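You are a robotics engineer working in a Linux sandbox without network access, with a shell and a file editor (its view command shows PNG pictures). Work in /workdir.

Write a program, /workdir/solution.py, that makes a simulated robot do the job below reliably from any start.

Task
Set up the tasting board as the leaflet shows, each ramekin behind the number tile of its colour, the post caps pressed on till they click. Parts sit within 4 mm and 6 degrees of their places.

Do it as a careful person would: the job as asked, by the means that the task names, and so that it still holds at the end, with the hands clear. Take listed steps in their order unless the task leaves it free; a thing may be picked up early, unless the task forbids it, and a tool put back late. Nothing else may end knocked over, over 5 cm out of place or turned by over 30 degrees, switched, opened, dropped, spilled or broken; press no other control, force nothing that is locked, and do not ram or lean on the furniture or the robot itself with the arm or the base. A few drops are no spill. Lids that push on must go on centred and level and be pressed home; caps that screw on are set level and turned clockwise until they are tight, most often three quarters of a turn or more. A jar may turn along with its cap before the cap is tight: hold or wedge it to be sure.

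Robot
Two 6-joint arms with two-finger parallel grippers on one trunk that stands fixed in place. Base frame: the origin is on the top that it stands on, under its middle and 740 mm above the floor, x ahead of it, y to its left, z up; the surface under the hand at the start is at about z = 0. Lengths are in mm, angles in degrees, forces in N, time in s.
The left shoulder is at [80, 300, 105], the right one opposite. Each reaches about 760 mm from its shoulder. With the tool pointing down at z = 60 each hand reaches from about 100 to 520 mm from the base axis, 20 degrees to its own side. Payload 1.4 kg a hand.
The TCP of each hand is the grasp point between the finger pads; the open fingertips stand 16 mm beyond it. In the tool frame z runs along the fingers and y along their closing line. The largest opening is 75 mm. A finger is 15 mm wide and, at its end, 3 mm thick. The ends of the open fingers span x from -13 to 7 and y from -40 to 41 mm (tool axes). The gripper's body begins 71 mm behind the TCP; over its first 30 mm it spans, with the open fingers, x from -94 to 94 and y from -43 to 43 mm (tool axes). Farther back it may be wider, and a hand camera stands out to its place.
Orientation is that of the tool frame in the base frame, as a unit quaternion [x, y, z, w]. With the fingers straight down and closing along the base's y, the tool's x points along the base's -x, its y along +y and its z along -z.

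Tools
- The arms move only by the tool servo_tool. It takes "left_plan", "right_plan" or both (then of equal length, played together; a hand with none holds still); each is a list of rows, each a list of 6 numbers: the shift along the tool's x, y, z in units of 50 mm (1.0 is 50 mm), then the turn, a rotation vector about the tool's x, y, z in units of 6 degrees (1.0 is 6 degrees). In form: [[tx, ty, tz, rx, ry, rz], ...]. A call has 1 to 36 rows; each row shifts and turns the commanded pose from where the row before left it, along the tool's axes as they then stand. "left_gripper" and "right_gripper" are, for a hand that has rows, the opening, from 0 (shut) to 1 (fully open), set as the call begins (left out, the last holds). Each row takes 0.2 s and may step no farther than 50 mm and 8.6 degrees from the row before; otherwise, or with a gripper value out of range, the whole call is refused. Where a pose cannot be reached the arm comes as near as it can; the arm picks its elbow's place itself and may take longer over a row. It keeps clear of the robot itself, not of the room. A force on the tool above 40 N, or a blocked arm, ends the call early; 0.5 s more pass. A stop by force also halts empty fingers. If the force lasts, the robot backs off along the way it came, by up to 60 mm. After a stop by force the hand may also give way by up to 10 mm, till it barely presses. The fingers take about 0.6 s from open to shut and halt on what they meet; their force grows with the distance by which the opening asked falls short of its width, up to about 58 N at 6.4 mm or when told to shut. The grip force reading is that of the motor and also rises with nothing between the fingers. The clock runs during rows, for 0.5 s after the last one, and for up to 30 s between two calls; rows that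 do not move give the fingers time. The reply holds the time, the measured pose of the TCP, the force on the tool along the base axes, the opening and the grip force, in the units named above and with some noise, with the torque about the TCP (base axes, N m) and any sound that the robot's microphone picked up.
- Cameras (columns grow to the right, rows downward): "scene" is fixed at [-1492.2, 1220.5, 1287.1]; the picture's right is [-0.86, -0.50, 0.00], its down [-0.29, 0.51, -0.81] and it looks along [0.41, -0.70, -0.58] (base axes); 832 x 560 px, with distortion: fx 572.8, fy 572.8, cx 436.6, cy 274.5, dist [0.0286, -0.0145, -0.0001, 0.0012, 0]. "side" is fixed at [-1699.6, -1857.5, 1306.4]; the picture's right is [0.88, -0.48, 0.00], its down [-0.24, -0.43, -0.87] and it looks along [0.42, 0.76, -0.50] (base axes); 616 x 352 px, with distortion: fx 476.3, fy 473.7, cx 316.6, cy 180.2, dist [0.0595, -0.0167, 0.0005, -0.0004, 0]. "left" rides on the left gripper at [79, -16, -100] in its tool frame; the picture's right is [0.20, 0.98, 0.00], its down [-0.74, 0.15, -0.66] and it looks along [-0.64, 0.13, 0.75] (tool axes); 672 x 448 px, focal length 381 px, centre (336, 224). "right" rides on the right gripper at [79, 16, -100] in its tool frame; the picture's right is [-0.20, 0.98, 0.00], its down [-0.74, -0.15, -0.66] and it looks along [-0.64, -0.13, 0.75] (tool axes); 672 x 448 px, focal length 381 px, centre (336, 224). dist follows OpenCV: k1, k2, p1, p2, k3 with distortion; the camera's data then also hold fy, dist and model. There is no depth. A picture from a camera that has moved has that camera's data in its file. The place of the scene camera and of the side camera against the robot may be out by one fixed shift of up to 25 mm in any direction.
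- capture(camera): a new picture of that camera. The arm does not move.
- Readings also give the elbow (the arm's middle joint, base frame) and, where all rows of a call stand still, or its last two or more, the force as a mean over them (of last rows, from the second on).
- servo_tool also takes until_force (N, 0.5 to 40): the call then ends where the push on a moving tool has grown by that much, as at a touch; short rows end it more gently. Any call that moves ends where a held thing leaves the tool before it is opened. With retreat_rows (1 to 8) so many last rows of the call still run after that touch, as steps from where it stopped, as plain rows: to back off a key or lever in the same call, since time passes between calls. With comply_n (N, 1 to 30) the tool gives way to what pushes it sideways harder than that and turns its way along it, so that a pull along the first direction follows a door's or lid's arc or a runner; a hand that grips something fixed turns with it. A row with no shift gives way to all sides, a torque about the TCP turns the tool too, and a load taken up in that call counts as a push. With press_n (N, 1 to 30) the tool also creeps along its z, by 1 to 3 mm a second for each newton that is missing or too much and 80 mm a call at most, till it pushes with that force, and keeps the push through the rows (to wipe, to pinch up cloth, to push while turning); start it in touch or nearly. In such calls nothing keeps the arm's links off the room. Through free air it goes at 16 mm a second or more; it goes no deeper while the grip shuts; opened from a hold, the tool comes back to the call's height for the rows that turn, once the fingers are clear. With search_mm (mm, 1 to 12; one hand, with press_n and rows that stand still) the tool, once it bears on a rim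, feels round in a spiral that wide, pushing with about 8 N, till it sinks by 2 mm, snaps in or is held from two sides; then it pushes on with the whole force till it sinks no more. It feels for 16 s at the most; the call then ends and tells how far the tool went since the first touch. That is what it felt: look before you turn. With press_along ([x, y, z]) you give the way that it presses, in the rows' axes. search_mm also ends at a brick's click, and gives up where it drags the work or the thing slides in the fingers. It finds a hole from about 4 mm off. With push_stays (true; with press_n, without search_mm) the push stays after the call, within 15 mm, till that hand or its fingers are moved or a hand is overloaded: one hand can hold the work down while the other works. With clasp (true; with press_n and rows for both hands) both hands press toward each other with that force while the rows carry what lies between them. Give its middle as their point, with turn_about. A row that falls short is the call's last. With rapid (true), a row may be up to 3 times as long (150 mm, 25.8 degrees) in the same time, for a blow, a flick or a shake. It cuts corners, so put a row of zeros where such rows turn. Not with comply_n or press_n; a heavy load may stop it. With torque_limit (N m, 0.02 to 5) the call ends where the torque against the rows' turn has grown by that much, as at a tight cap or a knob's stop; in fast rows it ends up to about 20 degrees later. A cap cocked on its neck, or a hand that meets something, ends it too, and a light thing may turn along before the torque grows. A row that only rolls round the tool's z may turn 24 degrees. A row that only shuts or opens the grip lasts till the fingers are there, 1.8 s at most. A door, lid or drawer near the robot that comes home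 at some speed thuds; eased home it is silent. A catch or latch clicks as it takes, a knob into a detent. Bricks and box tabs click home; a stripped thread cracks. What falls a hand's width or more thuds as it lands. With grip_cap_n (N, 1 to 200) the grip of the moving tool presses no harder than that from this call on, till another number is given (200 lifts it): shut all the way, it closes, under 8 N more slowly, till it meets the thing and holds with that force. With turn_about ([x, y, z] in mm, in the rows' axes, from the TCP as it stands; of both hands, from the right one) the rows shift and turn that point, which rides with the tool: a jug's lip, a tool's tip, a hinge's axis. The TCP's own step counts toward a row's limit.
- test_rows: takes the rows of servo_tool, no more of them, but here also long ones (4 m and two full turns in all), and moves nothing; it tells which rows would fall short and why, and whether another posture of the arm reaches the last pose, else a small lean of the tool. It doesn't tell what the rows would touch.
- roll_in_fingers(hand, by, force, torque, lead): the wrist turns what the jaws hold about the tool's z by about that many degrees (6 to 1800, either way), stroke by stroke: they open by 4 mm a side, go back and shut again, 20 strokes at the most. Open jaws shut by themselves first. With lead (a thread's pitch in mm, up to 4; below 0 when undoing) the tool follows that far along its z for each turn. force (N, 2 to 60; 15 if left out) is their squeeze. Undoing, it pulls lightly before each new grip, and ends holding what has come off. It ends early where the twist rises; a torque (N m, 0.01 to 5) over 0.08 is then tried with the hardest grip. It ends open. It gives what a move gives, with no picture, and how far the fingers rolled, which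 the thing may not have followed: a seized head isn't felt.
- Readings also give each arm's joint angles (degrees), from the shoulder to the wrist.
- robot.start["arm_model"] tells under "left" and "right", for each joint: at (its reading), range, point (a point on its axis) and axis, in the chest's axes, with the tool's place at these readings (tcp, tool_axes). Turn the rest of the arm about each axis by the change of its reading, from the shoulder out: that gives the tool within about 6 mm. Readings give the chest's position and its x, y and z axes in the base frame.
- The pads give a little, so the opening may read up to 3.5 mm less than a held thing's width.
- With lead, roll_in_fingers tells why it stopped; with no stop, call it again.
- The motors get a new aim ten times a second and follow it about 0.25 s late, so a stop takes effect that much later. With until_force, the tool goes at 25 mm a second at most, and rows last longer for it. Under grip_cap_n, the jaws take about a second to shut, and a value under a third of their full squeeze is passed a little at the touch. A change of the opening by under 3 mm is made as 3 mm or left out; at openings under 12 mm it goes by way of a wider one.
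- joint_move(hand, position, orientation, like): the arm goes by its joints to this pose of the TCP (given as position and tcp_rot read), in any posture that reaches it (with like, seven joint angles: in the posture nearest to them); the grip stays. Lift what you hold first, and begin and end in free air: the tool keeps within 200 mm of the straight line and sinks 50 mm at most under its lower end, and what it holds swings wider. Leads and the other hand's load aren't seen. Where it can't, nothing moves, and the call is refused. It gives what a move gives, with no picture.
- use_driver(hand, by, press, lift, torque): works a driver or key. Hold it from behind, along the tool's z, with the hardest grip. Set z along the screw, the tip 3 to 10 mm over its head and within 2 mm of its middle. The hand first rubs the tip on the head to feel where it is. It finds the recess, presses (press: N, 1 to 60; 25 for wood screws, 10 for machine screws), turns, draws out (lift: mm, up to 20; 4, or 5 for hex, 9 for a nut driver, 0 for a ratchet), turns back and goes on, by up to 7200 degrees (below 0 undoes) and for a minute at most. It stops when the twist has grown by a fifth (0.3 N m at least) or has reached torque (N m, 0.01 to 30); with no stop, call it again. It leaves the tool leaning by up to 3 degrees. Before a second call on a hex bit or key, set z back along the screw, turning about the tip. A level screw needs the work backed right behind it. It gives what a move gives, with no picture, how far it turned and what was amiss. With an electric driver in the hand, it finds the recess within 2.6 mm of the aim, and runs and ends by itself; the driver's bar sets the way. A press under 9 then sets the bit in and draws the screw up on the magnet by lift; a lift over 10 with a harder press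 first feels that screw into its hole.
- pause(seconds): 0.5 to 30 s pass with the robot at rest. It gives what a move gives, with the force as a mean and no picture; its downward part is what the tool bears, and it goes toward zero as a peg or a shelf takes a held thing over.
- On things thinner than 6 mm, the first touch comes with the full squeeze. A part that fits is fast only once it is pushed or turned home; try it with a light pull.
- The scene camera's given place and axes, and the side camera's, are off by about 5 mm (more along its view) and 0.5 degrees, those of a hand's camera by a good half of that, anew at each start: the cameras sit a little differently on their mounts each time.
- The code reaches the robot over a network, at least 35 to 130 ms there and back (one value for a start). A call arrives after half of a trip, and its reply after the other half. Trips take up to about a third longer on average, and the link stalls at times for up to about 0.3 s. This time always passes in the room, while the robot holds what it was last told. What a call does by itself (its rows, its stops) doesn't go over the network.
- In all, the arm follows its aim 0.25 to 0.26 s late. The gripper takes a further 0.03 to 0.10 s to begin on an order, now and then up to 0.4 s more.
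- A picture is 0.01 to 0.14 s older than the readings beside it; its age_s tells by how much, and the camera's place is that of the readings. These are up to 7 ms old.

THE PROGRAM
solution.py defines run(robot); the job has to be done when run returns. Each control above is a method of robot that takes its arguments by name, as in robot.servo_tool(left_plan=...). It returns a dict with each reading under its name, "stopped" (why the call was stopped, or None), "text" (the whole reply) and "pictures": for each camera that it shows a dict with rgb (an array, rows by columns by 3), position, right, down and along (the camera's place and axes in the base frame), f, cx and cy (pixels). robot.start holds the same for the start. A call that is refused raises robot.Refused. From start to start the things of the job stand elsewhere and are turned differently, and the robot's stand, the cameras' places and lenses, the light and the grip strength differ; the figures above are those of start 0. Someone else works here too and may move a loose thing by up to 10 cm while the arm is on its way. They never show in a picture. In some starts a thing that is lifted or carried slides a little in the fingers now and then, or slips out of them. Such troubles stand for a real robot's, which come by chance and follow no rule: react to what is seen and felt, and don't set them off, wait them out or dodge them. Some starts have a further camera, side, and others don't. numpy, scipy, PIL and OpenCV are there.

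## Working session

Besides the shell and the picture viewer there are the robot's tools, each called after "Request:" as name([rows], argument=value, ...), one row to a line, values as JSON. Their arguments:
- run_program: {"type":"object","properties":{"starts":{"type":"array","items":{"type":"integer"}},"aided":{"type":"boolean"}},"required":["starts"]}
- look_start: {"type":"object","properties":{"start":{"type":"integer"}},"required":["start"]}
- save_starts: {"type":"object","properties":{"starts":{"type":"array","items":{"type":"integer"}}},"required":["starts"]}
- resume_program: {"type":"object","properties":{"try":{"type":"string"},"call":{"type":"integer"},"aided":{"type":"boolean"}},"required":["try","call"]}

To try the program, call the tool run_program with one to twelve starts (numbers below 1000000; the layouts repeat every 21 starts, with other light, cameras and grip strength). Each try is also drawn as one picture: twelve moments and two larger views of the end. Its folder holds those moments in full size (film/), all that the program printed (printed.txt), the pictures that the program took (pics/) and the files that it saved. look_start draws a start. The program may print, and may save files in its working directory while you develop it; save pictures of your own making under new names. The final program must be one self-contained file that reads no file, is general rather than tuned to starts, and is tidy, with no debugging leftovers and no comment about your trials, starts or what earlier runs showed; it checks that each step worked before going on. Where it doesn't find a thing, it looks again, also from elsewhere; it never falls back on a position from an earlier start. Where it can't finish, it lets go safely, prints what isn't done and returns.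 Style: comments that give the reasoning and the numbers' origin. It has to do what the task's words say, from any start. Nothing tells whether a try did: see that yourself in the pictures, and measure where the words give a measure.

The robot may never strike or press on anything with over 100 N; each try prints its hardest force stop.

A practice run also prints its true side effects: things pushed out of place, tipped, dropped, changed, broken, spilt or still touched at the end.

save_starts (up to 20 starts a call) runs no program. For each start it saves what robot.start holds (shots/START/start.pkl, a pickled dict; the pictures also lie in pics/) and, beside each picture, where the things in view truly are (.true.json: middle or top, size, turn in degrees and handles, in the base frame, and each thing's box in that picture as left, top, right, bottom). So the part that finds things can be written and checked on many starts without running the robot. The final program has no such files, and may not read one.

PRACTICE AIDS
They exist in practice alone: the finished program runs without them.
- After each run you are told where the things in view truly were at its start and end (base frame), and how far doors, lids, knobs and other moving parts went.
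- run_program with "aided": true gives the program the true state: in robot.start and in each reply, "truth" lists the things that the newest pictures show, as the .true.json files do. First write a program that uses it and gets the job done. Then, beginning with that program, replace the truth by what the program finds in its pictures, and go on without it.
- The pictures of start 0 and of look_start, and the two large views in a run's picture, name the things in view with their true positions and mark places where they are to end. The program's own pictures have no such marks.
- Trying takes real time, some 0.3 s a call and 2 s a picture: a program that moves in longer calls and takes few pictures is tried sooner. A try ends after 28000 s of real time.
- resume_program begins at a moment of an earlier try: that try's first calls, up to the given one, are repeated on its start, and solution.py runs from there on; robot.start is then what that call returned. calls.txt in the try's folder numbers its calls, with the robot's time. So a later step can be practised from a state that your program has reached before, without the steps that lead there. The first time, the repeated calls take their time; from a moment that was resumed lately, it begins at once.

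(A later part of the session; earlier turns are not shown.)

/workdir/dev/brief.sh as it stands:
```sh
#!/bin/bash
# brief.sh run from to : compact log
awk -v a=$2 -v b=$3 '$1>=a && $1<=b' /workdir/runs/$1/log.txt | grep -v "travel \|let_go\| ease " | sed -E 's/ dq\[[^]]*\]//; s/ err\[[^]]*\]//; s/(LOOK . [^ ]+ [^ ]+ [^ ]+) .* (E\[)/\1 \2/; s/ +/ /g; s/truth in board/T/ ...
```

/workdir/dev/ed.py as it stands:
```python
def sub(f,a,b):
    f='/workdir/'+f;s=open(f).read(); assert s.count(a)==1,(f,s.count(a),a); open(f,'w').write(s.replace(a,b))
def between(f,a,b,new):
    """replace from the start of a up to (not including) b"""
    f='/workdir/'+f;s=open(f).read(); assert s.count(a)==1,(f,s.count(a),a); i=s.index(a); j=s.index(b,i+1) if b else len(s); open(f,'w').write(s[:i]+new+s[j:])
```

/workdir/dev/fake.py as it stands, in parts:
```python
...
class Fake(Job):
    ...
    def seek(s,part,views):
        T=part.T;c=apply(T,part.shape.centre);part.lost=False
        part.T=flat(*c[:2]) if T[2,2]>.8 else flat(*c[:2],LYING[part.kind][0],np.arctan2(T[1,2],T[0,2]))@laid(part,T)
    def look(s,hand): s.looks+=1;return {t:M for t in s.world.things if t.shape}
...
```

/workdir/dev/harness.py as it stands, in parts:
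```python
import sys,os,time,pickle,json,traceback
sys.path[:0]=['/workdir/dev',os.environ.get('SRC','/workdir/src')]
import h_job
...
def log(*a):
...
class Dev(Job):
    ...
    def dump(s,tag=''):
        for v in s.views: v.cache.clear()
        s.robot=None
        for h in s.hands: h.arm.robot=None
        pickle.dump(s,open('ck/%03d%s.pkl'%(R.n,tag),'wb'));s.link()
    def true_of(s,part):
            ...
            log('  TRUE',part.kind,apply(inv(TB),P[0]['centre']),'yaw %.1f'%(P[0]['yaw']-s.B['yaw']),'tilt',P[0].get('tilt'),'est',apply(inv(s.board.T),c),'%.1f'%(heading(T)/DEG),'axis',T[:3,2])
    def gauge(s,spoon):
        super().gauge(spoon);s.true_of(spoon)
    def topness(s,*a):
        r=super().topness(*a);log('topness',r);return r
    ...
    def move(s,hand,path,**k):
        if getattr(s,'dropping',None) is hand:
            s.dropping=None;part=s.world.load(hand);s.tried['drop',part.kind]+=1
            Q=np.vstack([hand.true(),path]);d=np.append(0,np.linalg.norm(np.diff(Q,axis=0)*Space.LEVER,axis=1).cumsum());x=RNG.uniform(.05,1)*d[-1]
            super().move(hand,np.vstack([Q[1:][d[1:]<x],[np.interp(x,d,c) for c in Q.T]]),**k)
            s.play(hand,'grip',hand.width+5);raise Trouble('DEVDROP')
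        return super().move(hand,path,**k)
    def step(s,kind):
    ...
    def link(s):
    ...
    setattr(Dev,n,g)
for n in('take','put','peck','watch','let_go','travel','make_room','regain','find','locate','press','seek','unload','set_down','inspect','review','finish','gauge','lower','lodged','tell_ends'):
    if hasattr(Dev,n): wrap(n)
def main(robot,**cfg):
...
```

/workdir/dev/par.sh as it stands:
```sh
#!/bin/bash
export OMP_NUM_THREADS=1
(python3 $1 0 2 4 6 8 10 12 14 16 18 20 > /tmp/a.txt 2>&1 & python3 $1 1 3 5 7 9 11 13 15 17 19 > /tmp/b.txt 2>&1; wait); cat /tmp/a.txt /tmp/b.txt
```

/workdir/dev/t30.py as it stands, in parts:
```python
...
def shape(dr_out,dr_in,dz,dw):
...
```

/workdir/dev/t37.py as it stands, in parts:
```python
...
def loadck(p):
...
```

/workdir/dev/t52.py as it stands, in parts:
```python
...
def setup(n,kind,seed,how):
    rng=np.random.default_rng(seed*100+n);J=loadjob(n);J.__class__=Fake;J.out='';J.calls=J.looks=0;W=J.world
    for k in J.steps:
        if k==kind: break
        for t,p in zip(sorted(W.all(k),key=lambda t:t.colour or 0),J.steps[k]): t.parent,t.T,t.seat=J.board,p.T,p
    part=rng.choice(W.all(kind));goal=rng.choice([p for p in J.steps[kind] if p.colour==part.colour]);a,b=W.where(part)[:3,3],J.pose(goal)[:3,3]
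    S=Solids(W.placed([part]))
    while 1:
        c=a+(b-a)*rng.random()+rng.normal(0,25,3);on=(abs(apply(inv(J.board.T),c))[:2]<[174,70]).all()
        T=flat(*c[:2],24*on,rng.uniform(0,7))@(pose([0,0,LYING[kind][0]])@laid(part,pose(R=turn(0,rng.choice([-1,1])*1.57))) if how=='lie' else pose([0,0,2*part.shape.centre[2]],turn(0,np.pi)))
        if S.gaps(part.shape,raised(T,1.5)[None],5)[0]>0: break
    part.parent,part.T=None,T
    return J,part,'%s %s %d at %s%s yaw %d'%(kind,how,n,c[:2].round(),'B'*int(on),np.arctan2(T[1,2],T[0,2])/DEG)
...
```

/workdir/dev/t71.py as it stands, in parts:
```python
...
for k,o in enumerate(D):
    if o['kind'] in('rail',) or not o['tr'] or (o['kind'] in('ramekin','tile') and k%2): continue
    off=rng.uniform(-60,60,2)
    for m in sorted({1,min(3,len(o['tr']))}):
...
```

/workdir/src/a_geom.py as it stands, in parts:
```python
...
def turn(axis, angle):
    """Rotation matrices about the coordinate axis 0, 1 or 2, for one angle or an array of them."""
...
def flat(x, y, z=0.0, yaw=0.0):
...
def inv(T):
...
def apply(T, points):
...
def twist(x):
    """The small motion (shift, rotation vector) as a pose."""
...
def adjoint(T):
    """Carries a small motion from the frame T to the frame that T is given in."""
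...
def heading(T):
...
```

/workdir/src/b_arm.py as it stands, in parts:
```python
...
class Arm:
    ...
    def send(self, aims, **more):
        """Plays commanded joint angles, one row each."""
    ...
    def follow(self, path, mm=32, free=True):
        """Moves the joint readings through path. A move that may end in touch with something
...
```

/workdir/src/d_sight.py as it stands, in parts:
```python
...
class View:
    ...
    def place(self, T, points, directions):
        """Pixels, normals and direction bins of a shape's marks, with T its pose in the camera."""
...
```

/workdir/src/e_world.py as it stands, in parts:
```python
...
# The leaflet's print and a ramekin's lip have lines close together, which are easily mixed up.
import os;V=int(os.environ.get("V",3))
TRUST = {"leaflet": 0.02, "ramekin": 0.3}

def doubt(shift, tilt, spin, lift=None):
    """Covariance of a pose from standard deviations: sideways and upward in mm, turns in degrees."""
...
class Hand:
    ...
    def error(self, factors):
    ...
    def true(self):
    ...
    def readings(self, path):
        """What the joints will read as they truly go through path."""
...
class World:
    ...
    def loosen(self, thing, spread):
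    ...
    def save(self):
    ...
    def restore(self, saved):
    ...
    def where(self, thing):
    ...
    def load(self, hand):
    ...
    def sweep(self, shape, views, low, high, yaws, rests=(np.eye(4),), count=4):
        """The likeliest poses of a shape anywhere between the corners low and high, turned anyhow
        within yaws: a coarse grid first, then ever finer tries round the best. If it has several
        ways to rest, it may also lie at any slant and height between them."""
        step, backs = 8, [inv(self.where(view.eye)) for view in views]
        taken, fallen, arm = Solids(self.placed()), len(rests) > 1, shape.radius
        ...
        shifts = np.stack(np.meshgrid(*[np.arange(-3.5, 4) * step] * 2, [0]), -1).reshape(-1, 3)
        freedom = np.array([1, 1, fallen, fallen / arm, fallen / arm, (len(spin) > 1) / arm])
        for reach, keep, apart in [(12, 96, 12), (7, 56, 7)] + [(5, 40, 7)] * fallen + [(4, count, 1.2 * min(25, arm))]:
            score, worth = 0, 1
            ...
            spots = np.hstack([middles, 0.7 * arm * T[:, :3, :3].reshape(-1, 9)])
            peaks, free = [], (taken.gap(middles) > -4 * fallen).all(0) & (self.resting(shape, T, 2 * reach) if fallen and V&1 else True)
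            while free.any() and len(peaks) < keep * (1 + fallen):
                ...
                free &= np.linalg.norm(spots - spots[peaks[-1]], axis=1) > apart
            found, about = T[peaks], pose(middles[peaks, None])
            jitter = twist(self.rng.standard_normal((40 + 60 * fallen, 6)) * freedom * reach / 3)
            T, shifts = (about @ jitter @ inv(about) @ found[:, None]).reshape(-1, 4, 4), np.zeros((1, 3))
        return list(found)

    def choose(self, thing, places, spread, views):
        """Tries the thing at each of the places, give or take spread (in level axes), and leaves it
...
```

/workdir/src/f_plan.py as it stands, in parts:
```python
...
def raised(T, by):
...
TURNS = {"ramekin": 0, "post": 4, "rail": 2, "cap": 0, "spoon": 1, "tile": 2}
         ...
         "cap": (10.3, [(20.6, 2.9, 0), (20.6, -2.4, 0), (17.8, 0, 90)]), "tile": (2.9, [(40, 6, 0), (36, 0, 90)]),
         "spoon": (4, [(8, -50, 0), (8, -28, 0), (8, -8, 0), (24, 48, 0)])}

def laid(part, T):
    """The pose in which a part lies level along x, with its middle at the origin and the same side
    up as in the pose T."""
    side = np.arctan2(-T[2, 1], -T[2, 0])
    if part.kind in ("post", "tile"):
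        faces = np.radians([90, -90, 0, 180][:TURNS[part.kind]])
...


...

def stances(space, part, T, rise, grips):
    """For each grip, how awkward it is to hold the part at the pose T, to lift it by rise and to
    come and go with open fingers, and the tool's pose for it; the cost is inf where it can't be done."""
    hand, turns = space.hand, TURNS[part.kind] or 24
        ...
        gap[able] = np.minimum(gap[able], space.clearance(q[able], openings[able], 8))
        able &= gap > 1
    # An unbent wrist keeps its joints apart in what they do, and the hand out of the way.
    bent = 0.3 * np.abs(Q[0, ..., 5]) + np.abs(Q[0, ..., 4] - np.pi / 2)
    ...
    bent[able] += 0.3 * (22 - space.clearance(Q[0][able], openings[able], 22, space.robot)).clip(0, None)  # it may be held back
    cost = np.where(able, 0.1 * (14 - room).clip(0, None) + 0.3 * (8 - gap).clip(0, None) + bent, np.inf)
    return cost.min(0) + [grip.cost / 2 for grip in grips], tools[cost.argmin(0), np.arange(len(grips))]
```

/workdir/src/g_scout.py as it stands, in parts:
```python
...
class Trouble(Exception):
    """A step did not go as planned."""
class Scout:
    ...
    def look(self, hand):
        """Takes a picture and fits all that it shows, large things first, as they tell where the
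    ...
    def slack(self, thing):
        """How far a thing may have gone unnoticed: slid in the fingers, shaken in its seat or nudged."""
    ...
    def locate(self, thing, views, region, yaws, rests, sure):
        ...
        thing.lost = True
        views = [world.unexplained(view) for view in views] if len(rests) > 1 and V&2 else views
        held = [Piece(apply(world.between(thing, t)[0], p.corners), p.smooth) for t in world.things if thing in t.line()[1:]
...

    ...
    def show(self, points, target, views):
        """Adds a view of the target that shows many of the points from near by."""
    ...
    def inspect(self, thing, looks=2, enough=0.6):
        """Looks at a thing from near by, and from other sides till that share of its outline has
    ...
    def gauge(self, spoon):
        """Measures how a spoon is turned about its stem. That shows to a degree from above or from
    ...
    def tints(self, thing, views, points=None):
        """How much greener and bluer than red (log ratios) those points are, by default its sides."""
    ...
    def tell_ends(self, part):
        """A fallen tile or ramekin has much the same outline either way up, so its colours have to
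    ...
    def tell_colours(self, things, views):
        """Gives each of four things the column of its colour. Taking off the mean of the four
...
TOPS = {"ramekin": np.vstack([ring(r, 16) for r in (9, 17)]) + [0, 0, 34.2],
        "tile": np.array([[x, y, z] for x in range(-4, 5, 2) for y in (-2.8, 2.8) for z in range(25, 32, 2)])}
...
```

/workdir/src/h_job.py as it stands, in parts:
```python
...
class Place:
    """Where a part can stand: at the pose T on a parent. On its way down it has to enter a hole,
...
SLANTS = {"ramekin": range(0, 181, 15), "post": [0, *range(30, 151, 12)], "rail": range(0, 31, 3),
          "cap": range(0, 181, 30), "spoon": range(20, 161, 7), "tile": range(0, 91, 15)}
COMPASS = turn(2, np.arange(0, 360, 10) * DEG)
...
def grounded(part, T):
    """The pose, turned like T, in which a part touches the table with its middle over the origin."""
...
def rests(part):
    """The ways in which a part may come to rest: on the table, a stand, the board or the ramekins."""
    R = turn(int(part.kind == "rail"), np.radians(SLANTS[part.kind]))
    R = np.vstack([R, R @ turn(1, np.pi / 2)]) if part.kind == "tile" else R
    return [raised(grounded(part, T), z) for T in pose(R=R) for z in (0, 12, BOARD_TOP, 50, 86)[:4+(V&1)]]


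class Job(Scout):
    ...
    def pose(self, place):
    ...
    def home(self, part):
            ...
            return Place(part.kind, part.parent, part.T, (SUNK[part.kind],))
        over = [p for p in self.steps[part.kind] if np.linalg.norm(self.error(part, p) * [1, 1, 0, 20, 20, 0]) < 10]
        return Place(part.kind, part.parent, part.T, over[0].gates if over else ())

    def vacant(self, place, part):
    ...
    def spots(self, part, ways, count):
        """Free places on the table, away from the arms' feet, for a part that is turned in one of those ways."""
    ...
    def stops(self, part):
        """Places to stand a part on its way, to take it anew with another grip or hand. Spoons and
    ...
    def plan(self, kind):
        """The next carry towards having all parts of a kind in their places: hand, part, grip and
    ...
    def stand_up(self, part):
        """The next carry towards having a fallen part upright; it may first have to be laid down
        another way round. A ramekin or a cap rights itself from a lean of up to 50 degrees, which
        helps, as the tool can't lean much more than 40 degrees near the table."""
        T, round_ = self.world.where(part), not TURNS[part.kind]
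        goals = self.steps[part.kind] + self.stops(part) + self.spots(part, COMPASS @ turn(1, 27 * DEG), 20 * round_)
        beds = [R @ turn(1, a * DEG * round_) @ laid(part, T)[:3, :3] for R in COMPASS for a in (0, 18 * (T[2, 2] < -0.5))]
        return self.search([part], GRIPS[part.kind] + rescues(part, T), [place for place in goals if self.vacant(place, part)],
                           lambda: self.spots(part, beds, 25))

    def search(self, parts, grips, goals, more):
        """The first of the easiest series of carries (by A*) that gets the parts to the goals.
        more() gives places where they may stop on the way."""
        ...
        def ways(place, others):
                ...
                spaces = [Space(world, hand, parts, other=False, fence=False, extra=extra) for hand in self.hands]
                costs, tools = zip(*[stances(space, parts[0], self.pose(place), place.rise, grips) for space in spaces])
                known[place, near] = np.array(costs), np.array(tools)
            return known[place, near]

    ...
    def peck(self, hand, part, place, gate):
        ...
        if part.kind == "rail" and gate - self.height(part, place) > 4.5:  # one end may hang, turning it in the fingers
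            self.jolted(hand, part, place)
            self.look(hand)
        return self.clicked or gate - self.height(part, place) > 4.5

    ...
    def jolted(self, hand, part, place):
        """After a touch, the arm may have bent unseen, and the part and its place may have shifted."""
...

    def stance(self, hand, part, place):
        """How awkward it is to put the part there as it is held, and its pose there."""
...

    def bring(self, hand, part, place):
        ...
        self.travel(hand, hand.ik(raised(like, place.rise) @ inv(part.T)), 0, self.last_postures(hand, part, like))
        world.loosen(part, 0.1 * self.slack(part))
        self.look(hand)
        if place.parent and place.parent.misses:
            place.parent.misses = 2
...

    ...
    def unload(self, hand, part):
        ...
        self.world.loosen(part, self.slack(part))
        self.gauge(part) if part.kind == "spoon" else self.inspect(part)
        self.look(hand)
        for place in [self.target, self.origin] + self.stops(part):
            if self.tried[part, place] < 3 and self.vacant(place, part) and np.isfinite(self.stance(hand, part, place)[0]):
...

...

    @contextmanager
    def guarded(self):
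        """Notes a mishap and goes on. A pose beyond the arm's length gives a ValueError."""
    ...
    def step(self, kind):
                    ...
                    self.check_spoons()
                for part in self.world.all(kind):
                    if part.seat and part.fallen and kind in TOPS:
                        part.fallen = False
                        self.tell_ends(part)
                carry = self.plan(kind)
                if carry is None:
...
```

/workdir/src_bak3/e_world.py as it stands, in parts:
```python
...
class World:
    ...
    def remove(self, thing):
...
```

```bash
cd /workdir; cat > /tmp/e2.py <<'E'
import sys;sys.path.insert(0,'/workdir/dev')
from ed import *
sub('src/e_world.py','import os;V=int(os.environ.get("V",3))\n','')
sub('src/e_world.py',' if fallen and V&1 else',' if fallen else')
sub('src/g_scout.py',' and V&2 else',' else')
sub('src/h_job.py','[:4+(V&1)]]',']')
sub('src/h_job.py','on the table, a stand, the board or the ramekins.','on the table, a stand, the board, the ramekins or the rail.')
sub('src/h_job.py','"spoon": range(20, 161, 7)','"spoon": range(6, 161, 7)')
sub('src/e_world.py','''        freedom = np.array([1, 1, fallen, fallen / arm, fallen / arm, (len(spin) > 1) / arm])
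''','''        arms = np.linalg.norm((shape.corners - shape.centre)[:, None] * (1 - np.eye(3)), axis=2).max(0)
        about, freedom = pose(shape.centre), np.array([1, 1, fallen, fallen, fallen, len(spin) > 1]) / [1, 1, 1, *arms]
''')
sub('src/e_world.py','''            found, about = T[peaks], pose(middles[peaks, None])
            jitter = twist(self.rng.standard_normal((40 + 60 * fallen, 6)) * freedom * reach / 3)
            T, shifts = (about @ jitter @ inv(about) @ found[:, None])''','''            found, jitter = T[peaks], twist(self.rng.standard_normal((40 + 60 * fallen, 6)) * freedom * reach / 3)
            T, shifts = (found[:, None] @ about @ jitter @ inv(about))''')
sub('src/h_job.py','''        over = [p for p in self.steps[part.kind] if np.linalg.norm(self.error(part, p) * [1, 1, 0, 20, 20, 0]) < 10]
''','''        over = [p for p in self.steps[part.kind]
                if np.linalg.norm(adjoint(pose([0, 0, -p.gates[0]])) @ self.error(part, p) * [1, 1, 0, 20, 20, 0]) < 10]
''')
E
python3 /tmp/e2.py; grep -n "def offset" -A8 src/a_geom.py;grep -n "def twist" -A8 src/a_geom.py; grep -n "def adjoint" -A8 src/a_geom.py; cd dev; export OMP_NUM_THREADS=1; sed -i "s/if o\['kind'\] in('rail',) or/if o['r']=='023_start38' and o['kind']=='cap' or o['kind'] in('rail',) or/" t71.py; sed -i "s/    off=rng.uniform(-60,60,2)/    off=np.random.default_rng(k).uniform(-60,60,2)/" t71.py; (V=0 SRC=/workdir/src_bak5 timeout 570 python3 t71.py & V=4 timeout 570 python3 t71.py; wait) 2>&1 | tail; python3 t72.py 0 4 | grep -v ^cap
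```

```text
58:def offset(A, B):
59-    """The small motion that takes the pose A to B, in A's axes."""
60-    step = inv(A) @ B
61-    return np.concatenate([step[..., :3, 3], rotvec(step[..., :3, :3])], -1)
62-
63-
64-def adjoint(T):
65-    """Carries a small motion from the frame T to the frame that T is given in."""
66-    A = np.zeros((6, 6))
53:def twist(x):
54-    """The small motion (shift, rotation vector) as a pose."""
55-    return pose(x[..., :3], Rotation.from_rotvec(x[..., 3:]).as_matrix())
56-
57-
58-def offset(A, B):
59-    """The small motion that takes the pose A to B, in A's axes."""
60-    step = inv(A) @ B
61-    return np.concatenate([step[..., :3, 3], rotvec(step[..., :3, :3])], -1)
64:def adjoint(T):
65-    """Carries a small motion from the frame T to the frame that T is given in."""
66-    A = np.zeros((6, 6))
67-    A[:3, :3] = A[3:, 3:] = T[:3, :3]
68-    A[:3, 3:] = np.cross(T[:3, 3], T[:3, :3].T).T
69-    return A
70-
71-
72-def unit(v):
ramekin m 1 V 0 n 21 vis 21 best-is-right 18 accepted right 18 wrong 3 right [0.83 0.9 ] wrong [0.65 0.7  0.72] t 1.1
ramekin m 1 V 4 n 21 vis 21 best-is-right 19 accepted right 19 wrong 2 right [0.78 0.88] wrong [0.65 0.66 0.66] t 3.0
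ramekin m 3 V 0 n 19 vis 19 best-is-right 17 accepted right 17 wrong 0 right [0.73 0.8 ] wrong [0.29 0.52 0.57] t 2.0
ramekin m 3 V 4 n 19 vis 19 best-is-right 17 accepted right 17 wrong 1 right [0.69 0.79] wrong [0.56 0.61 0.62] t 4.1
post m 1 V 0 n 9 vis 9 best-is-right 6 accepted right 6 wrong 2 right [0.79 0.83] wrong [0.71 0.77 0.78] t 1.3
post m 1 V 4 n 9 vis 9 best-is-right 7 accepted right 6 wrong 0 right [0.71 0.8 ] wrong [0.65 0.66 0.67] t 2.4
post m 3 V 0 n 9 vis 9 best-is-right 9 accepted right 7 wrong 0 right [0.63 0.78] wrong [0. 0. 0.] t 2.6
post m 3 V 4 n 9 vis 9 best-is-right 9 accepted right 7 wrong 0 right [0.65 0.77] wrong [0. 0. 0.] t 4.0
spoon m 1 V 0 n 19 vis 19 best-is-right 3 accepted right 3 wrong 9 right [0.76 0.81] wrong [0.63 0.86 0.93] t 1.9
spoon m 1 V 4 n 19 vis 19 best-is-right 6 accepted right 6 wrong 8 right [0.67 0.8 ] wrong [0.6  0.84 0.86] t 3.4
spoon m 3 V 0 n 19 vis 19 best-is-right 8 accepted right 8 wrong 6 right [0.64 0.76] wrong [0.61 0.82 0.91] t 4.1
spoon m 3 V 4 n 19 vis 19 best-is-right 10 accepted right 9 wrong 4 right [0.58 0.76] wrong [0.55 0.68 0.84] t 6.2
tile m 1 V 0 n 11 vis 11 best-is-right 8 accepted right 8 wrong 3 right [0.94 0.97] wrong [0.86 0.94 0.96] t 1.0
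tile m 1 V 4 n 11 vis 11 best-is-right 10 accepted right 10 wrong 1 right [0.92 0.97] wrong [0.72 0.72 0.72] t 2.4
tile m 3 V 0 n 11 vis 11 best-is-right 11 accepted right 11 wrong 0 right [0.88 0.95] wrong [0. 0. 0.] t 2.0
tile m 3 V 4 n 11 vis 11 best-is-right 11 accepted right 11 wrong 0 right [0.82 0.9 ] wrong [0. 0. 0.] t 3.4
```

```bash
cd /workdir; (cd dev; python3 t73.py ramekin 0 4 | grep -v "ok | .* ok"); cat > /tmp/e3.py <<'E'
import sys;sys.path.insert(0,'/workdir/dev')
from ed import *
# looser clearance for fallen parts
sub('src/f_plan.py','''def stances(space, part, T, rise, grips):
    """For each grip, how awkward it is to hold the part at the pose T, to lift it by rise and to
    come and go with open fingers, and the tool's pose for it; the cost is inf where it can't be done."""''',
'''def stances(space, part, T, rise, grips, brush=False):
    """For each grip, how awkward it is to hold the part at the pose T, to lift it by rise and to
    come and go with open fingers, and the tool's pose for it; the cost is inf where it can't be done.
    With brush the hand may at need graze the part's neighbours, as the soft arm gives way."""''')
sub('src/f_plan.py','able &= gap > 1\n','able &= gap > 1 - 4.5 * brush\n')
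sub('src/f_plan.py','''0.3 * (8 - gap).clip(0, None) + bent''','''0.3 * (8 - gap) + 4 * (1 - gap).clip(0, None) + bent''')
sub('src/h_job.py','''                costs, tools = zip(*[stances(space, parts[0], self.pose(place), place.rise, grips) for space in spaces])
''','''                brush = place in start and not place.parent
                costs, tools = zip(*[stances(space, parts[0], self.pose(place), place.rise, grips, brush) for space in spaces])
''')
# rail on its side, tile on its edge
sub('src/f_plan.py','''(24, 48, 0)])}''','''(24, 48, 0)]), "rail": (12, [(11.6, 0, 90)])}''')
sub('src/f_plan.py','''if part.kind in ("post", "tile"):''','''if TURNS[part.kind] > 1:''')
sub('src/h_job.py','''    R = np.vstack([R, R @ turn(1, np.pi / 2)]) if part.kind == "tile" else R
''','''    R = np.vstack([R, R @ turn(int(part.kind == "tile"), np.pi / 2)]) if part.kind in ("rail", "tile") else R
''')
between('src/h_job.py','''        """The next carry towards having a fallen part upright;''','''        return self.search([part]''','''        """The next carry towards having a fallen part upright; it may first have to be laid down
        another way round. The tool can't lean much more than 40 degrees near the table, so it helps
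        that squat parts right themselves from a lean, and that a tile falls flat from one."""
        T, round_ = self.world.where(part), not TURNS[part.kind]
        goals, flat_down = self.steps[part.kind] + self.stops(part), laid(part, T)[:3, :3]
        beds = [R @ turn(1, a * DEG * round_) @ flat_down for R in COMPASS for a in (0, 18 * (T[2, 2] < -0.5))]
        if round_ or part.kind == "rail":
            goals += self.spots(part, COMPASS @ (turn(1, 27 * DEG) if round_ else turn(0, 48 * DEG)), 20)
        if part.kind == "tile" and abs(T[2, 1]) < 0.7:
            beds += list(COMPASS @ Rotation.from_rotvec(0.7 * np.cross(T[:3, :3] @ flat_down[2], [0, 0, 1])).as_matrix() @ T[:3, :3])
''')
# a held part that has swung
sub('src/h_job.py','''    def stance(self, hand''','''    def sight(self, hand, part):
        """Looks at the held part. If it isn't seen, it may have swung about the pads, or slid along them."""
        world, match = self.world, self.look(hand).get(part)
        if match and not match.good:
            before, pads = world.save(), pose([0, 0, 8])
            swings = raised([pads] * 2, [0, 10])[:, None] @ pose(R=turn(1, np.arange(-60, 61, 10) * DEG)) @ inv(pads)
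            found, sought = world.choose(part, swings.reshape(-1, 4, 4) @ part.T, doubt(2, 3, 2, 3), self.views[-1:])
            if found < max(25, 0.68 * sought):
                world.restore(before)

    def stance(self, hand''')
sub('src/h_job.py','''        world.loosen(part, 0.1 * self.slack(part))
        self.look(hand)
''','''        world.loosen(part, 0.1 * self.slack(part))
        self.sight(hand, part)
''')
sub('src/h_job.py','''                self.jolted(hand, part, place)
                self.look(hand)
                if part.kind != "ramekin"''','''                self.jolted(hand, part, place)
                self.sight(hand, part)
                if part.kind != "ramekin"''')
sub('src/h_job.py','''        self.gauge(part) if part.kind == "spoon" else self.inspect(part)
        self.look(hand)
''','''        self.sight(hand, part)
        self.gauge(part) if part.kind == "spoon" else self.inspect(part)
''')
E
python3 /tmp/e3.py
# how often does a held part fail to match in its own hand's look?
python3 - <<'E'
import re,glob
from collections import Counter
C=Counter();N=Counter()
for f in glob.glob('/workdir/runs/02[36]_*/log.txt'):
    cur=None
    for l in open(f):
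        m=re.match(r' *\d+ +put (\w)\w+ (\w+)',l)
        if m: cur=(m[1],m[2])
        if 'let_go' in l or 'MISHAP' in l: cur=None
        m=re.match(r' *(\d+) +LOOK (\w) (.*)',l)
        if m and cur and m[2]==cur[0]:
            x=[t for t in m[3].split() if t.startswith(cur[1]+':')];k=cur[1].rstrip('0123')
            N[k]+=1
            if x and '!' in x[-1]: C[k]+=1;print(f[14:25],m[1],x[-1],end='; ')
print();print(C,N)
E
```

```text
2 23 31 79 m1 [-146.   55.   51.] T92 | 0.72 [-117.  -15.   50.] | 0.78 ok
8 23 34 50 m1 [-286.   88.   17.] T0 | 0.65 [-243.   -5.   35.] | 0.66 [-430.  111.   29.]
8 23 34 50 m3 [-286.   88.   17.] T0 | 0.00 [-374.  -57.   15.] | 0.62 [-452.  175.   10.]
18 23 35 155 m1 [-280.  -76.   17.] T0 | 0.61 [-225.   11.   31.] | 0.63 [-146.   76.   20.]
18 23 35 155 m3 [-280.  -76.   17.] T0 | 0.57 [-371.  -14.   83.] | 0.50 [-432.   90.   31.]
023_start31 126 ramekin1:31/68!(s16); 023_start31 128 ramekin1:32/68!; 023_start31 174 ramekin1:16/54!; 026_start46 738 spoon:22/78!; 026_start46 765 spoon:31/81!(s20); 026_start46 767 spoon:32/82!; 026_start46 779 spoon:30/81!(s16); 026_start42 407 spoon:3/29!; 026_start47 493 spoon:36/76!; 026_start47 589 spoon:34/75!; 
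Counter({'spoon': 7, 'ramekin': 3}) Counter({'spoon': 332, 'ramekin': 301, 'post': 191, 'tile': 170, 'cap': 142, 'rail': 89})
```

```bash
cd /workdir; bash dev/brief.sh 023_start34 30 52 130 | grep -v follow; bash dev/brief.sh 023_start35 140 157 130 | grep -v follow; cd dev; python3 - <<'E'
import pickle
D=pickle.load(open('/workdir/data/seeks.pkl','rb'))
for k in (8,18): print([[ (p.round().tolist(),t) for p,t in x] for x in D[k]['tr']])
E
```

```text
 30 find leaflet
 30 locate leaflet 0.5
 30 locate -> (np.float64(0.71), array([517.29, 50.77, -0.01]))
 30 find rail
 30 locate rail 0.81
 30 locate -> (np.float64(0.94), array([319.24, -8.24, 0.08]))
 30 find tile stand
 30 locate tile stand 0.76
 30 locate -> (np.float64(0.89), array([215.77, 11.88, 0.01]))
 30 find post stand
 30 locate post stand 0.68
 30 locate -> (np.float64(0.87), array([ 420.28, -216.62, 0.05]))
 30 find spoon stand
 30 locate spoon stand 0.68
 30 locate -> (np.float64(0.79), array([ 449.4 , -296.87, -0.1 ]))
 30 find ramekin
 30 locate ramekin 0.6
 30 locate -> (np.float64(0.78), array([436.81, 399.72, -0.02]))
 30 find ramekin
 30 locate ramekin 0.6
 30 locate -> (np.float64(0.73), array([389.47, 278.08, -0.02]))
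 30 find ramekin
 30 locate ramekin 0.6
 30 locate -> (np.float64(0.86), array([276.02, 352.07, 0.01]))
 30 find ramekin
 30 locate ramekin 0.6
 30 locate -> (np.float64(0.75), array([308.43, 257.38, -0.01]))
 30 find cap
 30 locate cap 0.85
 30 locate -> (np.float64(1.0), array([244.41, 200.88, 0.03]))
 30 find cap
 30 locate cap 0.85
 30 locate -> (np.float64(1.0), array([106.39, 158.56, -0. ]))
 30 ==== PLAN ramekin t=48 real=106 wait=55 pics=12
 30 take left ramekin1 grip(w52 p11)
 32 l grip (67.7,) -> 67.7 F [-2 1 -2] 
 33 LOOK l board:132/173 rail:66/73 ramekin1:117/140 ramekin2:72/88 ramekin3:83/93 ramekin0:60/75 cap:19/23 
 36 LOOK l board:111/152 ramekin1:116/142 cap:29/32 rail:30/31 ramekin3:86/94 ramekin2:62/80 ramekin0:45/60 
 38 l grip (0, 60) -> 52.5 F [1 0 0] 
 38 put left ramekin1 at[-38. -6. 16.]
 42 l grip (57.5,) -> 57.4 F [ 0 1 -1] E[-116.44 180.41 29.40 | 0.09 0.26 0.00]
 42 TROUBLE DEVDROP
 42 MISHAP DEVDROP
 43 l grip (0, 60) -> 0.0 F [ 0 1 -1] 
 44 seek ramekin1
 44 find ramekin1
 46 LOOK l board:183/218 rail:50/54 ramekin2:92/112 ramekin0:84/101 ramekin3:59/69 
 46 locate ramekin1 0.59
 46 locate -> (np.float64(0.92), array([303.81, 255.24, 0.66]))
 46 inspect ramekin1 2 2
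 48 LOOK r cap:67/80 cap:56/74 tileS:58/61 tile2:30/31 ramekin3:65/75(s16) ramekin1:38/43 
 50 LOOK l board:129/159 tile2:84/88 tile0:82/83 rail:67/73 tileS:64/71 cap:48/48 ramekin0:0/145! ramekin1:107/133 tile3:20/20 
 50 inspect -> 0.9
 50 find ramekin1
 50 locate ramekin1 0.6
 50 locate -> (np.float64(0.86), array([304.92, 254.61, -0.33]))
 50 TRUE ramekin [-242. -73.64 17. ] yaw 5.0 tilt 0 est [-240.9 -75.15 17.06] 91.2 axis [-0. -0. 1.]
 50 at [304.96 254.83 16.9 ] axis [-0. 0. 1.]
 50 ==== PLAN ramekin t=103 real=181 wait=116 pics=17
 50 take left ramekin0 grip(w52 p11)
 52 l grip (67.7,) -> 67.7 F [-1 0 -1] 
141 LOOK l cap:70/70~ ramekin0:124/139 ramekin3:78/90 board:21/26 cap:20/20 
143 LOOK l board:58/74 ramekin0:62/101 ramekin3:8/99! 
143 inspect -> 0.89
143 find ramekin0
143 locate ramekin0 0.6
143 locate -> (np.float64(0.8), array([401.67, 253.29, -0.03]))
143 TRUE ramekin [-218.54 15.08 17. ] yaw -19.0 tilt 0 est [-218.82 14.69 17.11] 137.4 axis [-0. -0.01 1. ]
143 at [401.31 253.29 17.05] axis [-0.01 0. 1. ]
143 ==== PLAN ramekin t=291 real=494 wait=396 pics=39
143 take left ramekin3 grip(w52 p30)
145 l grip (67.7,) -> 67.3 F [1 0 0] 
146 LOOK l ramekin3:5/121! ramekin0:70/100 board:10/13! 
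147 TROUBLE the ramekin isn't where it was
147 MISHAP the ramekin isn't where it was
147 regain ramekin3
147 seek ramekin3
147 find ramekin3
147 locate ramekin3 0.6
147 locate -> (np.float64(0.78), array([399.21, 278.73, 69.67]))
147 inspect ramekin3 2 2
149 LOOK l board:159/168 rail:92/107 tile3:80/82 tile0:67/77 tileS:48/60 tile2:29/30 ramekin0:89/100 ramekin1:59/77 ramekin3:2/69!
151 LOOK l board:50/53 ramekin3:1/74! ramekin0:45/50 
151 inspect -> 0.03
151 find ramekin3
151 locate ramekin3 0.6
151 locate -> (np.float64(0.54), array([386.86, 247.57, 15.25]))
153 LOOK l board:197/220 rail:69/77 ramekin0:106/142 post:14/24 ramekin1:30/36 ramekin2:10/14! 
153 locate ramekin3 0.59
153 locate -> (np.float64(0.44), array([379.65, 264.95, 47.91]))
155 LOOK l board:76/77 ramekin0:132/143 
155 locate ramekin3 0.57
155 locate -> (np.float64(0.42), array([401.57, 253.1 , 41.67]))
155 TROUBLE the ramekin can't be found
155 TRUE ramekin [-280.23 -76.06 17. ] yaw -22.0 tilt 0 est [-329.4 -15.15 17.11] 75.0 axis [-0. 0. 1.]
155 at [343.88 352.41 17.02] axis [0. 0. 1.]
155 MISHAP the ramekin can't be found
155 seek ramekin3
155 find ramekin3
157 LOOK l board:72/73 cap:65/65 cap:59/59 ramekin0:110/142 
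157 locate ramekin3 0.59
157 locate -> (np.float64(0.9), array([297.25, 288.05, 1.55]))
157 inspect ramekin3 2 2
[[([-242.0, -74.0, 17.0], 0)], [([-242.0, -74.0, 17.0], 0)], [([-286.0, 88.0, 17.0], 0), ([-242.0, -74.0, 17.0], 0)]]
[[([-280.0, -76.0, 17.0], 0)], [([-280.0, -76.0, 17.0], 0)], [([-280.0, -76.0, 17.0], 0)], [([-280.0, -76.0, 17.0], 0)]]
```

```bash
cd /workdir/dev; cat > t74.py <<'E'
from t37 import *
import glob,itertools
for r in sorted(glob.glob('/workdir/runs/02[36]_*')):
    r=os.path.basename(r);o=r[9:];todo=['ramekin','tile']
    cks=sorted([c for c in glob.glob('/workdir/runs/%s/ck/*.pkl'%r) if c[-5]!='s'],key=lambda c:int(os.path.basename(c)[:-4]))
    for c in cks[3:12]+cks[-1:]:
        J=loadck(r+'/ck/'+os.path.basename(c))
        for kind in todo[:]:
            P=J.world.all(kind)
            if len(P)==4 and all(p.seat for p in P):
                todo.remove(kind);T=[J.tints(t,J.views[-1:]) for t in P]
                if min(map(len,T))<30: o+=' %s few%s'%(kind,list(map(len,T)));continue
                t=np.array([np.median(x,0) for x in T]);U=(((t-t.mean(0))[:,None]-(TINTS-TINTS.mean(0)))**2).sum(2)
                own=tuple(p.colour for p in P)
                o+=' %s own %.2f other %.2f'%(kind,U[range(4),own].sum(),min(U[range(4),q].sum() for q in itertools.permutations(range(4)) if q!=own))
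    print(o)
E
python3 t74.py
```

```text
21 ramekin few[0, 134, 0, 208]
31 ramekin few[204, 40, 0, 0]
33 ramekin few[203, 0, 56, 0]
34 ramekin few[204, 0, 210, 66]
35 ramekin few[0, 209, 0, 74]
36 ramekin few[190, 0, 185, 96] tile own 0.23 other 1.80
37 ramekin own 0.12 other 1.09
38 ramekin few[0, 214, 214, 67]
39 ramekin few[112, 16, 0, 191]
40 ramekin few[0, 211, 0, 18] tile few[111, 0, 111, 111]
41 ramekin few[204, 2, 0, 0]
42 ramekin few[0, 122, 211, 0] tile few[0, 111, 0, 21]
43 ramekin few[210, 0, 120, 0] tile own 10.16 other 0.14
45 ramekin few[125, 0, 125, 184] tile few[111, 0, 111, 89]
46 ramekin few[197, 201, 0, 189] tile own 0.16 other 1.45
47 ramekin few[195, 62, 0, 0]
48 ramekin few[186, 209, 120, 0]
50 ramekin few[0, 0, 183, 107]
51 ramekin few[0, 9, 0, 201] tile own 0.14 other 1.60
53 ramekin few[9, 201, 0, 0] tile own 0.21 other 1.65
56 ramekin few[192, 0, 15, 0]
59 ramekin own 0.19 other 0.95 tile few[111, 0, 111, 6]
62 ramekin few[0, 204, 40, 0] tile own 0.13 other 1.52
```

```bash
cd /workdir; cat > /tmp/e4.py <<'E'
import sys;sys.path.insert(0,'/workdir/dev')
from ed import *
between('src/h_job.py','''                for part in self.world.all(kind):
                    if part.seat and part.fallen''','''                carry = self.plan(kind)''','''                if kind in TOPS and all(part.seat for part in self.world.all(kind)):
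                    self.check_colours(kind)
''')
sub('src/h_job.py','''    @contextmanager
''','''    def check_colours(self, kind):
        """Two parts that have both been moved may have been taken for each other, and one that has
        fallen may be upside down. So the finished row is looked over."""
        parts, views = self.world.all(kind), []
        points = np.vstack([apply(self.world.where(part), TOPS[kind]) for part in parts])
        self.show(points, points.mean(0), views)
        self.tell_colours(parts, views)
        for part in parts:
            if part.fallen:
                self.tell_ends(part)
                part.fallen = not part.seat

    @contextmanager
''')
# harness: drop on the move, early in the carry
between('dev/harness.py',"            Q=np.vstack([hand.true(),path]);d=","        return super().move(hand,path,**k)","""            A=hand.arm;send=A.send;n=RNG.integers(4,12)
            def early(aims,**m):
                del A.send;A.send(aims[:min(n,len(aims)-1)]);A.send(aims[min(n,len(aims)-1):][:3],**{hand.name+'_gripper':min(1,(hand.width+6)/75)});A.send(np.tile(A.aim,(2,1)))
                raise Trouble('DEVDROP')
            A.send=early;A.follow(hand.readings(path),**k)
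""")
sub('dev/harness.py',"'lodged','tell_ends')","'lodged','tell_ends','check_colours')")
sub('dev/harness.py',"    def topness(s,*a):","""    def tell_colours(s,things,views):
        a=[t.colour for t in things];super().tell_colours(things,views);b=[t.colour for t in things]
        if None not in a and a!=b: log('MISHAP COLOURS',a,b)
    def topness(s,*a):""")
sub('dev/fake.py',"    def gauge(s,spoon):","    def check_colours(s,kind): pass\n    def gauge(s,spoon):")
sub('dev/fake.py',"if T[2,2]>.8 else","if T[2,2]>(.6 if part.kind=='rail' else .98 if part.kind=='tile' else .8) else")
sub('dev/t52.py',"if how=='lie' else","if how=='lie' else grounded(part,pose(R=turn(1,np.pi/2))) if how=='edge' else")
E
python3 /tmp/e4.py; cd dev; K="[('rail','lie'),('tile','edge')]" timeout 570 ./par.sh t52.py
```

```text
rail lie 0 at [377.  41.]B yaw 18   NOWAY takes 13 free 18 near ramekin:4 board:5 ramekin:17 4s
tile edge 0 at [343.  39.] yaw -120   NOWAY takes 39 free 51 near board:20 1s
rail lie 2 at [211.  61.] yaw 140   NOWAY takes 22 free 22 near cap:32 cap:38 4s
tile edge 2 at [370. -55.]B yaw -173  Lti90 Lti54(0.5)F 3s
rail lie 4 at [339. 182.] yaw -1   NOWAY takes 16 free 19 near board:8 post stand:30 3s
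tile edge 4 at [314. 102.] yaw -57  Rti90 Lti90 Lti54(0.5)F 3s
rail lie 6 at [338.  24.] yaw -4   NOWAY takes 13 free 13 near board:2 tile stand:17 tile:28 4s
tile edge 6 at [286. -27.] yaw 31  Lti89 Lti54(0.4)F 3s
rail lie 8 at [256.  87.] yaw 178   NOWAY takes 15 free 16 near board:27 tile stand:28 2s
tile edge 8 at [320.  -4.]B yaw 30  Lti90 Lti54(0.4)F 4s
rail lie 10 at [388.   0.]B yaw -3   NOWAY takes 11 free 13 near board:6 ramekin:14 ramekin:18 3s
tile edge 10 at [350. -74.] yaw -8  Rti90 Rti90 Rti54(0.5)F 3s
rail lie 12 at [310.  -6.] yaw -5   NOWAY takes 13 free 13 near board:22 cap:32 3s
tile edge 12 at [312. -32.] yaw -160   NOWAY takes 0 free 47 near board:6 1s
rail lie 14 at [387.  28.]B yaw -165   NOWAY takes 12 free 18 near board:6 ramekin:13 ramekin:15 3s
tile edge 14 at [301.  97.] yaw 64  Lti90 Lti45(0.3) 2s
rail lie 16 at [228.   1.] yaw -156   NOWAY takes 17 free 17 near tile stand:22 tile:34 4s
tile edge 16 at [409. -40.]B yaw -120  Lti90 Lti54(0.5)F 3s
rail lie 18 at [142. -33.] yaw 9   NOWAY takes 15 free 15 near  4s
tile edge 18 at [322.  76.]B yaw 14  Rti90  NOWAY takes 0 free 32 near board:-11 ramekin:16 ramekin:28 1s
rail lie 20 at [272. -12.] yaw 3   NOWAY takes 12 free 14 near tile stand:8 tile:20 tile:23 4s
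tile edge 20 at [302.  52.] yaw 144  Lti90 Lti90 Lti54(0.5)F 3s
rail lie 1 at [355.  31.] yaw -18   NOWAY takes 15 free 18 near board:4 tile stand:36 3s
tile edge 1 at [353.  85.] yaw 10  Rti90 Lti54(0.5)F 2s
rail lie 3 at [284. 107.] yaw -16   NOWAY takes 17 free 20 near tile stand:18 tile:30 tile:30 4s
tile edge 3 at [346.  14.] yaw 41  Rti90 Lti90 Lti54(0.5)F 3s
rail lie 5 at [303.  11.] yaw -171   NOWAY takes 14 free 14 near board:1 tile stand:16 post stand:23 3s
tile edge 5 at [366. 155.]B yaw -136  Lti90 Lti54(0.4)F 2s
rail lie 7 at [240. -14.] yaw -5   NOWAY takes 1 free 14 near tile stand:5 board:8 tile:17 2s
tile edge 7 at [284.   7.]B yaw 91  Lti90 Lti54(0.4)F 3s
rail lie 9 at [365.  32.] yaw 10   NOWAY takes 0 free 12 near board:1 post stand:33 ramekin:39 1s
tile edge 9 at [ 391. -103.] yaw 78  Rti90 Lti45(0.5)F 3s
rail lie 11 at [334.  -6.] yaw 14   NOWAY takes 15 free 16 near board:19 tile stand:21 tile:33 3s
tile edge 11 at [344. 108.]B yaw 135  Lti90 Rti54(0.3)F 3s
rail lie 13 at [388.   9.]B yaw 14   NOWAY takes 13 free 20 near board:6 ramekin:13 ramekin:14 3s
tile edge 13 at [298.  76.] yaw -164  Rti89  NOWAY takes 35 free 42 near board:-4 ramekin:20 4s
rail lie 15 at [401.  -5.]B yaw 0   NOWAY takes 0 free 12 near ramekin:4 ramekin:4 ramekin:5 3s
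tile edge 15 at [320. -99.] yaw 47  Rti89 Lti45(0.3) 2s
rail lie 17 at [434.  93.]B yaw -21   NOWAY takes 8 free 11 near board:5 ramekin:11 ramekin:16 3s
tile edge 17 at [371. 158.] yaw -21  Rti90 Lti90 Lti54(0.3) 2s
rail lie 19 at [ 258. -126.] yaw 34   NOWAY takes 19 free 23 near tile stand:5 tile:17 4s
tile edge 19 at [306. 103.] yaw 54  Lti90 Lti54(0.3)F 2s
```

```bash
cd /workdir; cat > /tmp/e5.py <<'E'
import sys;sys.path.insert(0,'/workdir/dev')
from ed import *
sub('src/h_job.py','''        if round_ or part.kind == "rail":
            goals += self.spots(part, COMPASS @ (turn(1, 27 * DEG) if round_ else turn(0, 48 * DEG)), 20)
''','''        if round_:
            goals += self.spots(part, COMPASS @ turn(1, 27 * DEG), 20)
        if part.kind == "rail" and T[2, 2] < 0.5:  # on its narrow side it topples from 27 degrees on
            goals += [Place("rail", None, raised(T @ pose([0, 0, 6], turn(0, a * DEG)) @ pose([0, 0, -6]), 1)) for a in (-36, 36)]
''')
sub('dev/fake.py',"if T[2,2]>(.6 if part.kind=='rail' else .98 if part.kind=='tile' else .8) else","@flat(0,0,0,heading(T)) if (abs(T[2,2])>.5 if part.kind=='rail' else T[2,2]>(.98 if part.kind=='tile' else .8)) else")
E
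python3 /tmp/e5.py; cd dev; K="[('rail','lie')]" timeout 570 ./par.sh t52.py | cut -c1-110
```

```text
rail lie 0 at [377.  41.]B yaw 18  Lra90 2s
rail lie 2 at [211.  61.] yaw 140   NOWAY takes 22 free 22 near cap:32 cap:38 3s
rail lie 4 at [339. 182.] yaw -1   NOWAY takes 16 free 19 near board:8 post stand:30 2s
rail lie 6 at [338.  24.] yaw -4   NOWAY takes 13 free 13 near board:2 tile stand:17 tile:28 3s
rail lie 8 at [256.  87.] yaw 178   NOWAY takes 15 free 16 near board:27 tile stand:28 1s
rail lie 10 at [388.   0.]B yaw -3   NOWAY takes 11 free 13 near board:6 ramekin:14 ramekin:18 3s
rail lie 12 at [310.  -6.] yaw -5   NOWAY takes 13 free 13 near board:22 cap:32 2s
rail lie 14 at [387.  28.]B yaw -165   NOWAY takes 12 free 18 near board:6 ramekin:13 ramekin:15 3s
rail lie 16 at [228.   1.] yaw -156   NOWAY takes 17 free 17 near tile stand:22 tile:34 4s
rail lie 18 at [142. -33.] yaw 9   NOWAY takes 15 free 15 near  3s
rail lie 20 at [272. -12.] yaw 3   NOWAY takes 12 free 14 near tile stand:8 tile:20 tile:23 3s
rail lie 1 at [355.  31.] yaw -18   NOWAY takes 15 free 18 near board:4 tile stand:36 3s
rail lie 3 at [284. 107.] yaw -16   NOWAY takes 17 free 20 near tile stand:18 tile:30 tile:30 3s
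rail lie 5 at [303.  11.] yaw -171   NOWAY takes 14 free 14 near board:1 tile stand:16 post stand:23 2s
rail lie 7 at [240. -14.] yaw -5   NOWAY takes 1 free 14 near tile stand:5 board:8 tile:17 1s
rail lie 9 at [365.  32.] yaw 10   NOWAY takes 0 free 12 near board:1 post stand:33 ramekin:39 1s
rail lie 11 at [334.  -6.] yaw 14   NOWAY takes 15 free 16 near board:19 tile stand:21 tile:33 2s
rail lie 13 at [388.   9.]B yaw 14   NOWAY takes 13 free 20 near board:6 ramekin:13 ramekin:14 2s
rail lie 15 at [401.  -5.]B yaw 0   NOWAY takes 0 free 12 near ramekin:4 ramekin:4 ramekin:5 2s
rail lie 17 at [434.  93.]B yaw -21   NOWAY takes 8 free 11 near board:5 ramekin:11 ramekin:16 2s
rail lie 19 at [ 258. -126.] yaw 34   NOWAY takes 19 free 23 near tile stand:5 tile:17 3s
```

```bash
cd /workdir; sed -i 's/@ pose(\[0, 0, -6\]), 1)) for a in (-36, 36)/@ pose([0, 0, -6]), 6)) for a in (-36, 36)/' src/h_job.py; cd dev; K="[('rail','lie')]" timeout 570 ./par.sh t52.py | cut -c1-110
```

```text
rail lie 0 at [377.  41.]B yaw 18  Lra90 2s
rail lie 2 at [211.  61.] yaw 140  Rra90 2s
rail lie 4 at [339. 182.] yaw -1  Lra90 1s
rail lie 6 at [338.  24.] yaw -4  Rra90 2s
rail lie 8 at [256.  87.] yaw 178   NOWAY takes 15 free 16 near board:27 tile stand:28 1s
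rail lie 10 at [388.   0.]B yaw -3  Rra90 1s
rail lie 12 at [310.  -6.] yaw -5  Rra90 1s
rail lie 14 at [387.  28.]B yaw -165  Lra90 1s
rail lie 16 at [228.   1.] yaw -156  Lra90 1s
rail lie 18 at [142. -33.] yaw 9  Lra90 1s
rail lie 20 at [272. -12.] yaw 3  Lra90 2s
rail lie 1 at [355.  31.] yaw -18  Lra90 2s
rail lie 3 at [284. 107.] yaw -16  Rra90 2s
rail lie 5 at [303.  11.] yaw -171  Lra90 1s
rail lie 7 at [240. -14.] yaw -5   NOWAY takes 1 free 14 near tile stand:5 board:8 tile:17 1s
rail lie 9 at [365.  32.] yaw 10   NOWAY takes 0 free 12 near board:1 post stand:33 ramekin:39 1s
rail lie 11 at [334.  -6.] yaw 14  Lra90 1s
rail lie 13 at [388.   9.]B yaw 14  Rra90 1s
rail lie 15 at [401.  -5.]B yaw 0  Lra89 1s
rail lie 17 at [434.  93.]B yaw -21  Lra90 1s
rail lie 19 at [ 258. -126.] yaw 34  Rra90 2s
```

```bash
cd /workdir; du -sh runs; du -sh runs/026_start42/*; rm -rf runs/01[0-9]_*/ov runs/01[0-9]_*/ck runs/02[0-2]_*/rec.pkl runs/02[0-2]_*/ck runs/02[0-6]_*/pics; du -sh runs; cat dev/stub.py; cat solution.py; cd dev; timeout 560 ./par.sh fake.py | grep -v "is set up" | sed -E 's/\([0-9.]+\)//g' | cut -c1-200 | grep -E "!!|FAIL|EXC|revFalse|Not in|Error" ; echo done
```

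```text
35G	runs
20K	runs/026_start42/calls.txt
1.3G	runs/026_start42/ck
3.5M	runs/026_start42/film
1.4M	runs/026_start42/film.png
124K	runs/026_start42/log.txt
1.0M	runs/026_start42/moves.pkl
25M	runs/026_start42/ov
85M	runs/026_start42/pics
4.0K	runs/026_start42/printed.txt
86M	runs/026_start42/rec.pkl
4.0K	runs/026_start42/solution.py
140K	runs/026_start42/src
26G	runs
import sys; sys.path[:0]=['/workdir/dev','/workdir/src']
import harness
def run(robot): harness.main(robot)
import sys; sys.path[:0]=['/workdir/dev','/workdir/src']
import harness
def run(robot):
    k=int(abs(robot.start['left_position'][1])*10)%2
    harness.main(robot,tmax=3000,drops=[dict(post=2,rail=1,cap=1,spoon=1,tile=1),dict(cap=2,spoon=2,tile=2)][k])
done
```

```bash
cd /workdir; cat > /tmp/e6.py <<'E'
import sys;sys.path.insert(0,'/workdir/dev')
from ed import *
sub('dev/harness.py',"""        pickle.dump(s,open('ck/%03d%s.pkl'%(R.n,tag),'wb'));s.link()""","""        keep=[(t,t.shape) for t in s.world.things if t.kind in SHAPES],s.views
        for t,_ in keep[0]: t.shape=None
        s.views=s.views[-(10 if tag else 3):]
        pickle.dump(s,open('ck/%03d%s.pkl'%(R.n,tag),'wb'));s.link();s.views=keep[1]
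        for t,sh in keep[0]: t.shape=sh""")
E
python3 /tmp/e6.py; find runs/02[3-6]_*/ck -name '*[0-9].pkl' -delete; du -sh runs; cat > solution.py <<'E'
import sys; sys.path[:0]=['/workdir/dev','/workdir/src']
import harness
def run(robot):
    harness.main(robot,tmax=3500,drops=dict(ramekin=2,rail=3))
E
cat dev/smoke.py; cp -r src src_bak6
```

```text
9.1G	runs
import sys; sys.path[:0]=['/workdir/dev','/workdir/src']
import harness
def run(robot): harness.main(robot,tmax=170)
```

```bash
cd /workdir; cp solution.py /tmp/sol_batch.py; cat > solution.py <<'E'
import sys; sys.path[:0]=['/workdir/dev','/workdir/src']
import harness
def run(robot):
    harness.main(robot,tmax=420,drops=dict(ramekin=1))
E
```

```text
(no output)
```

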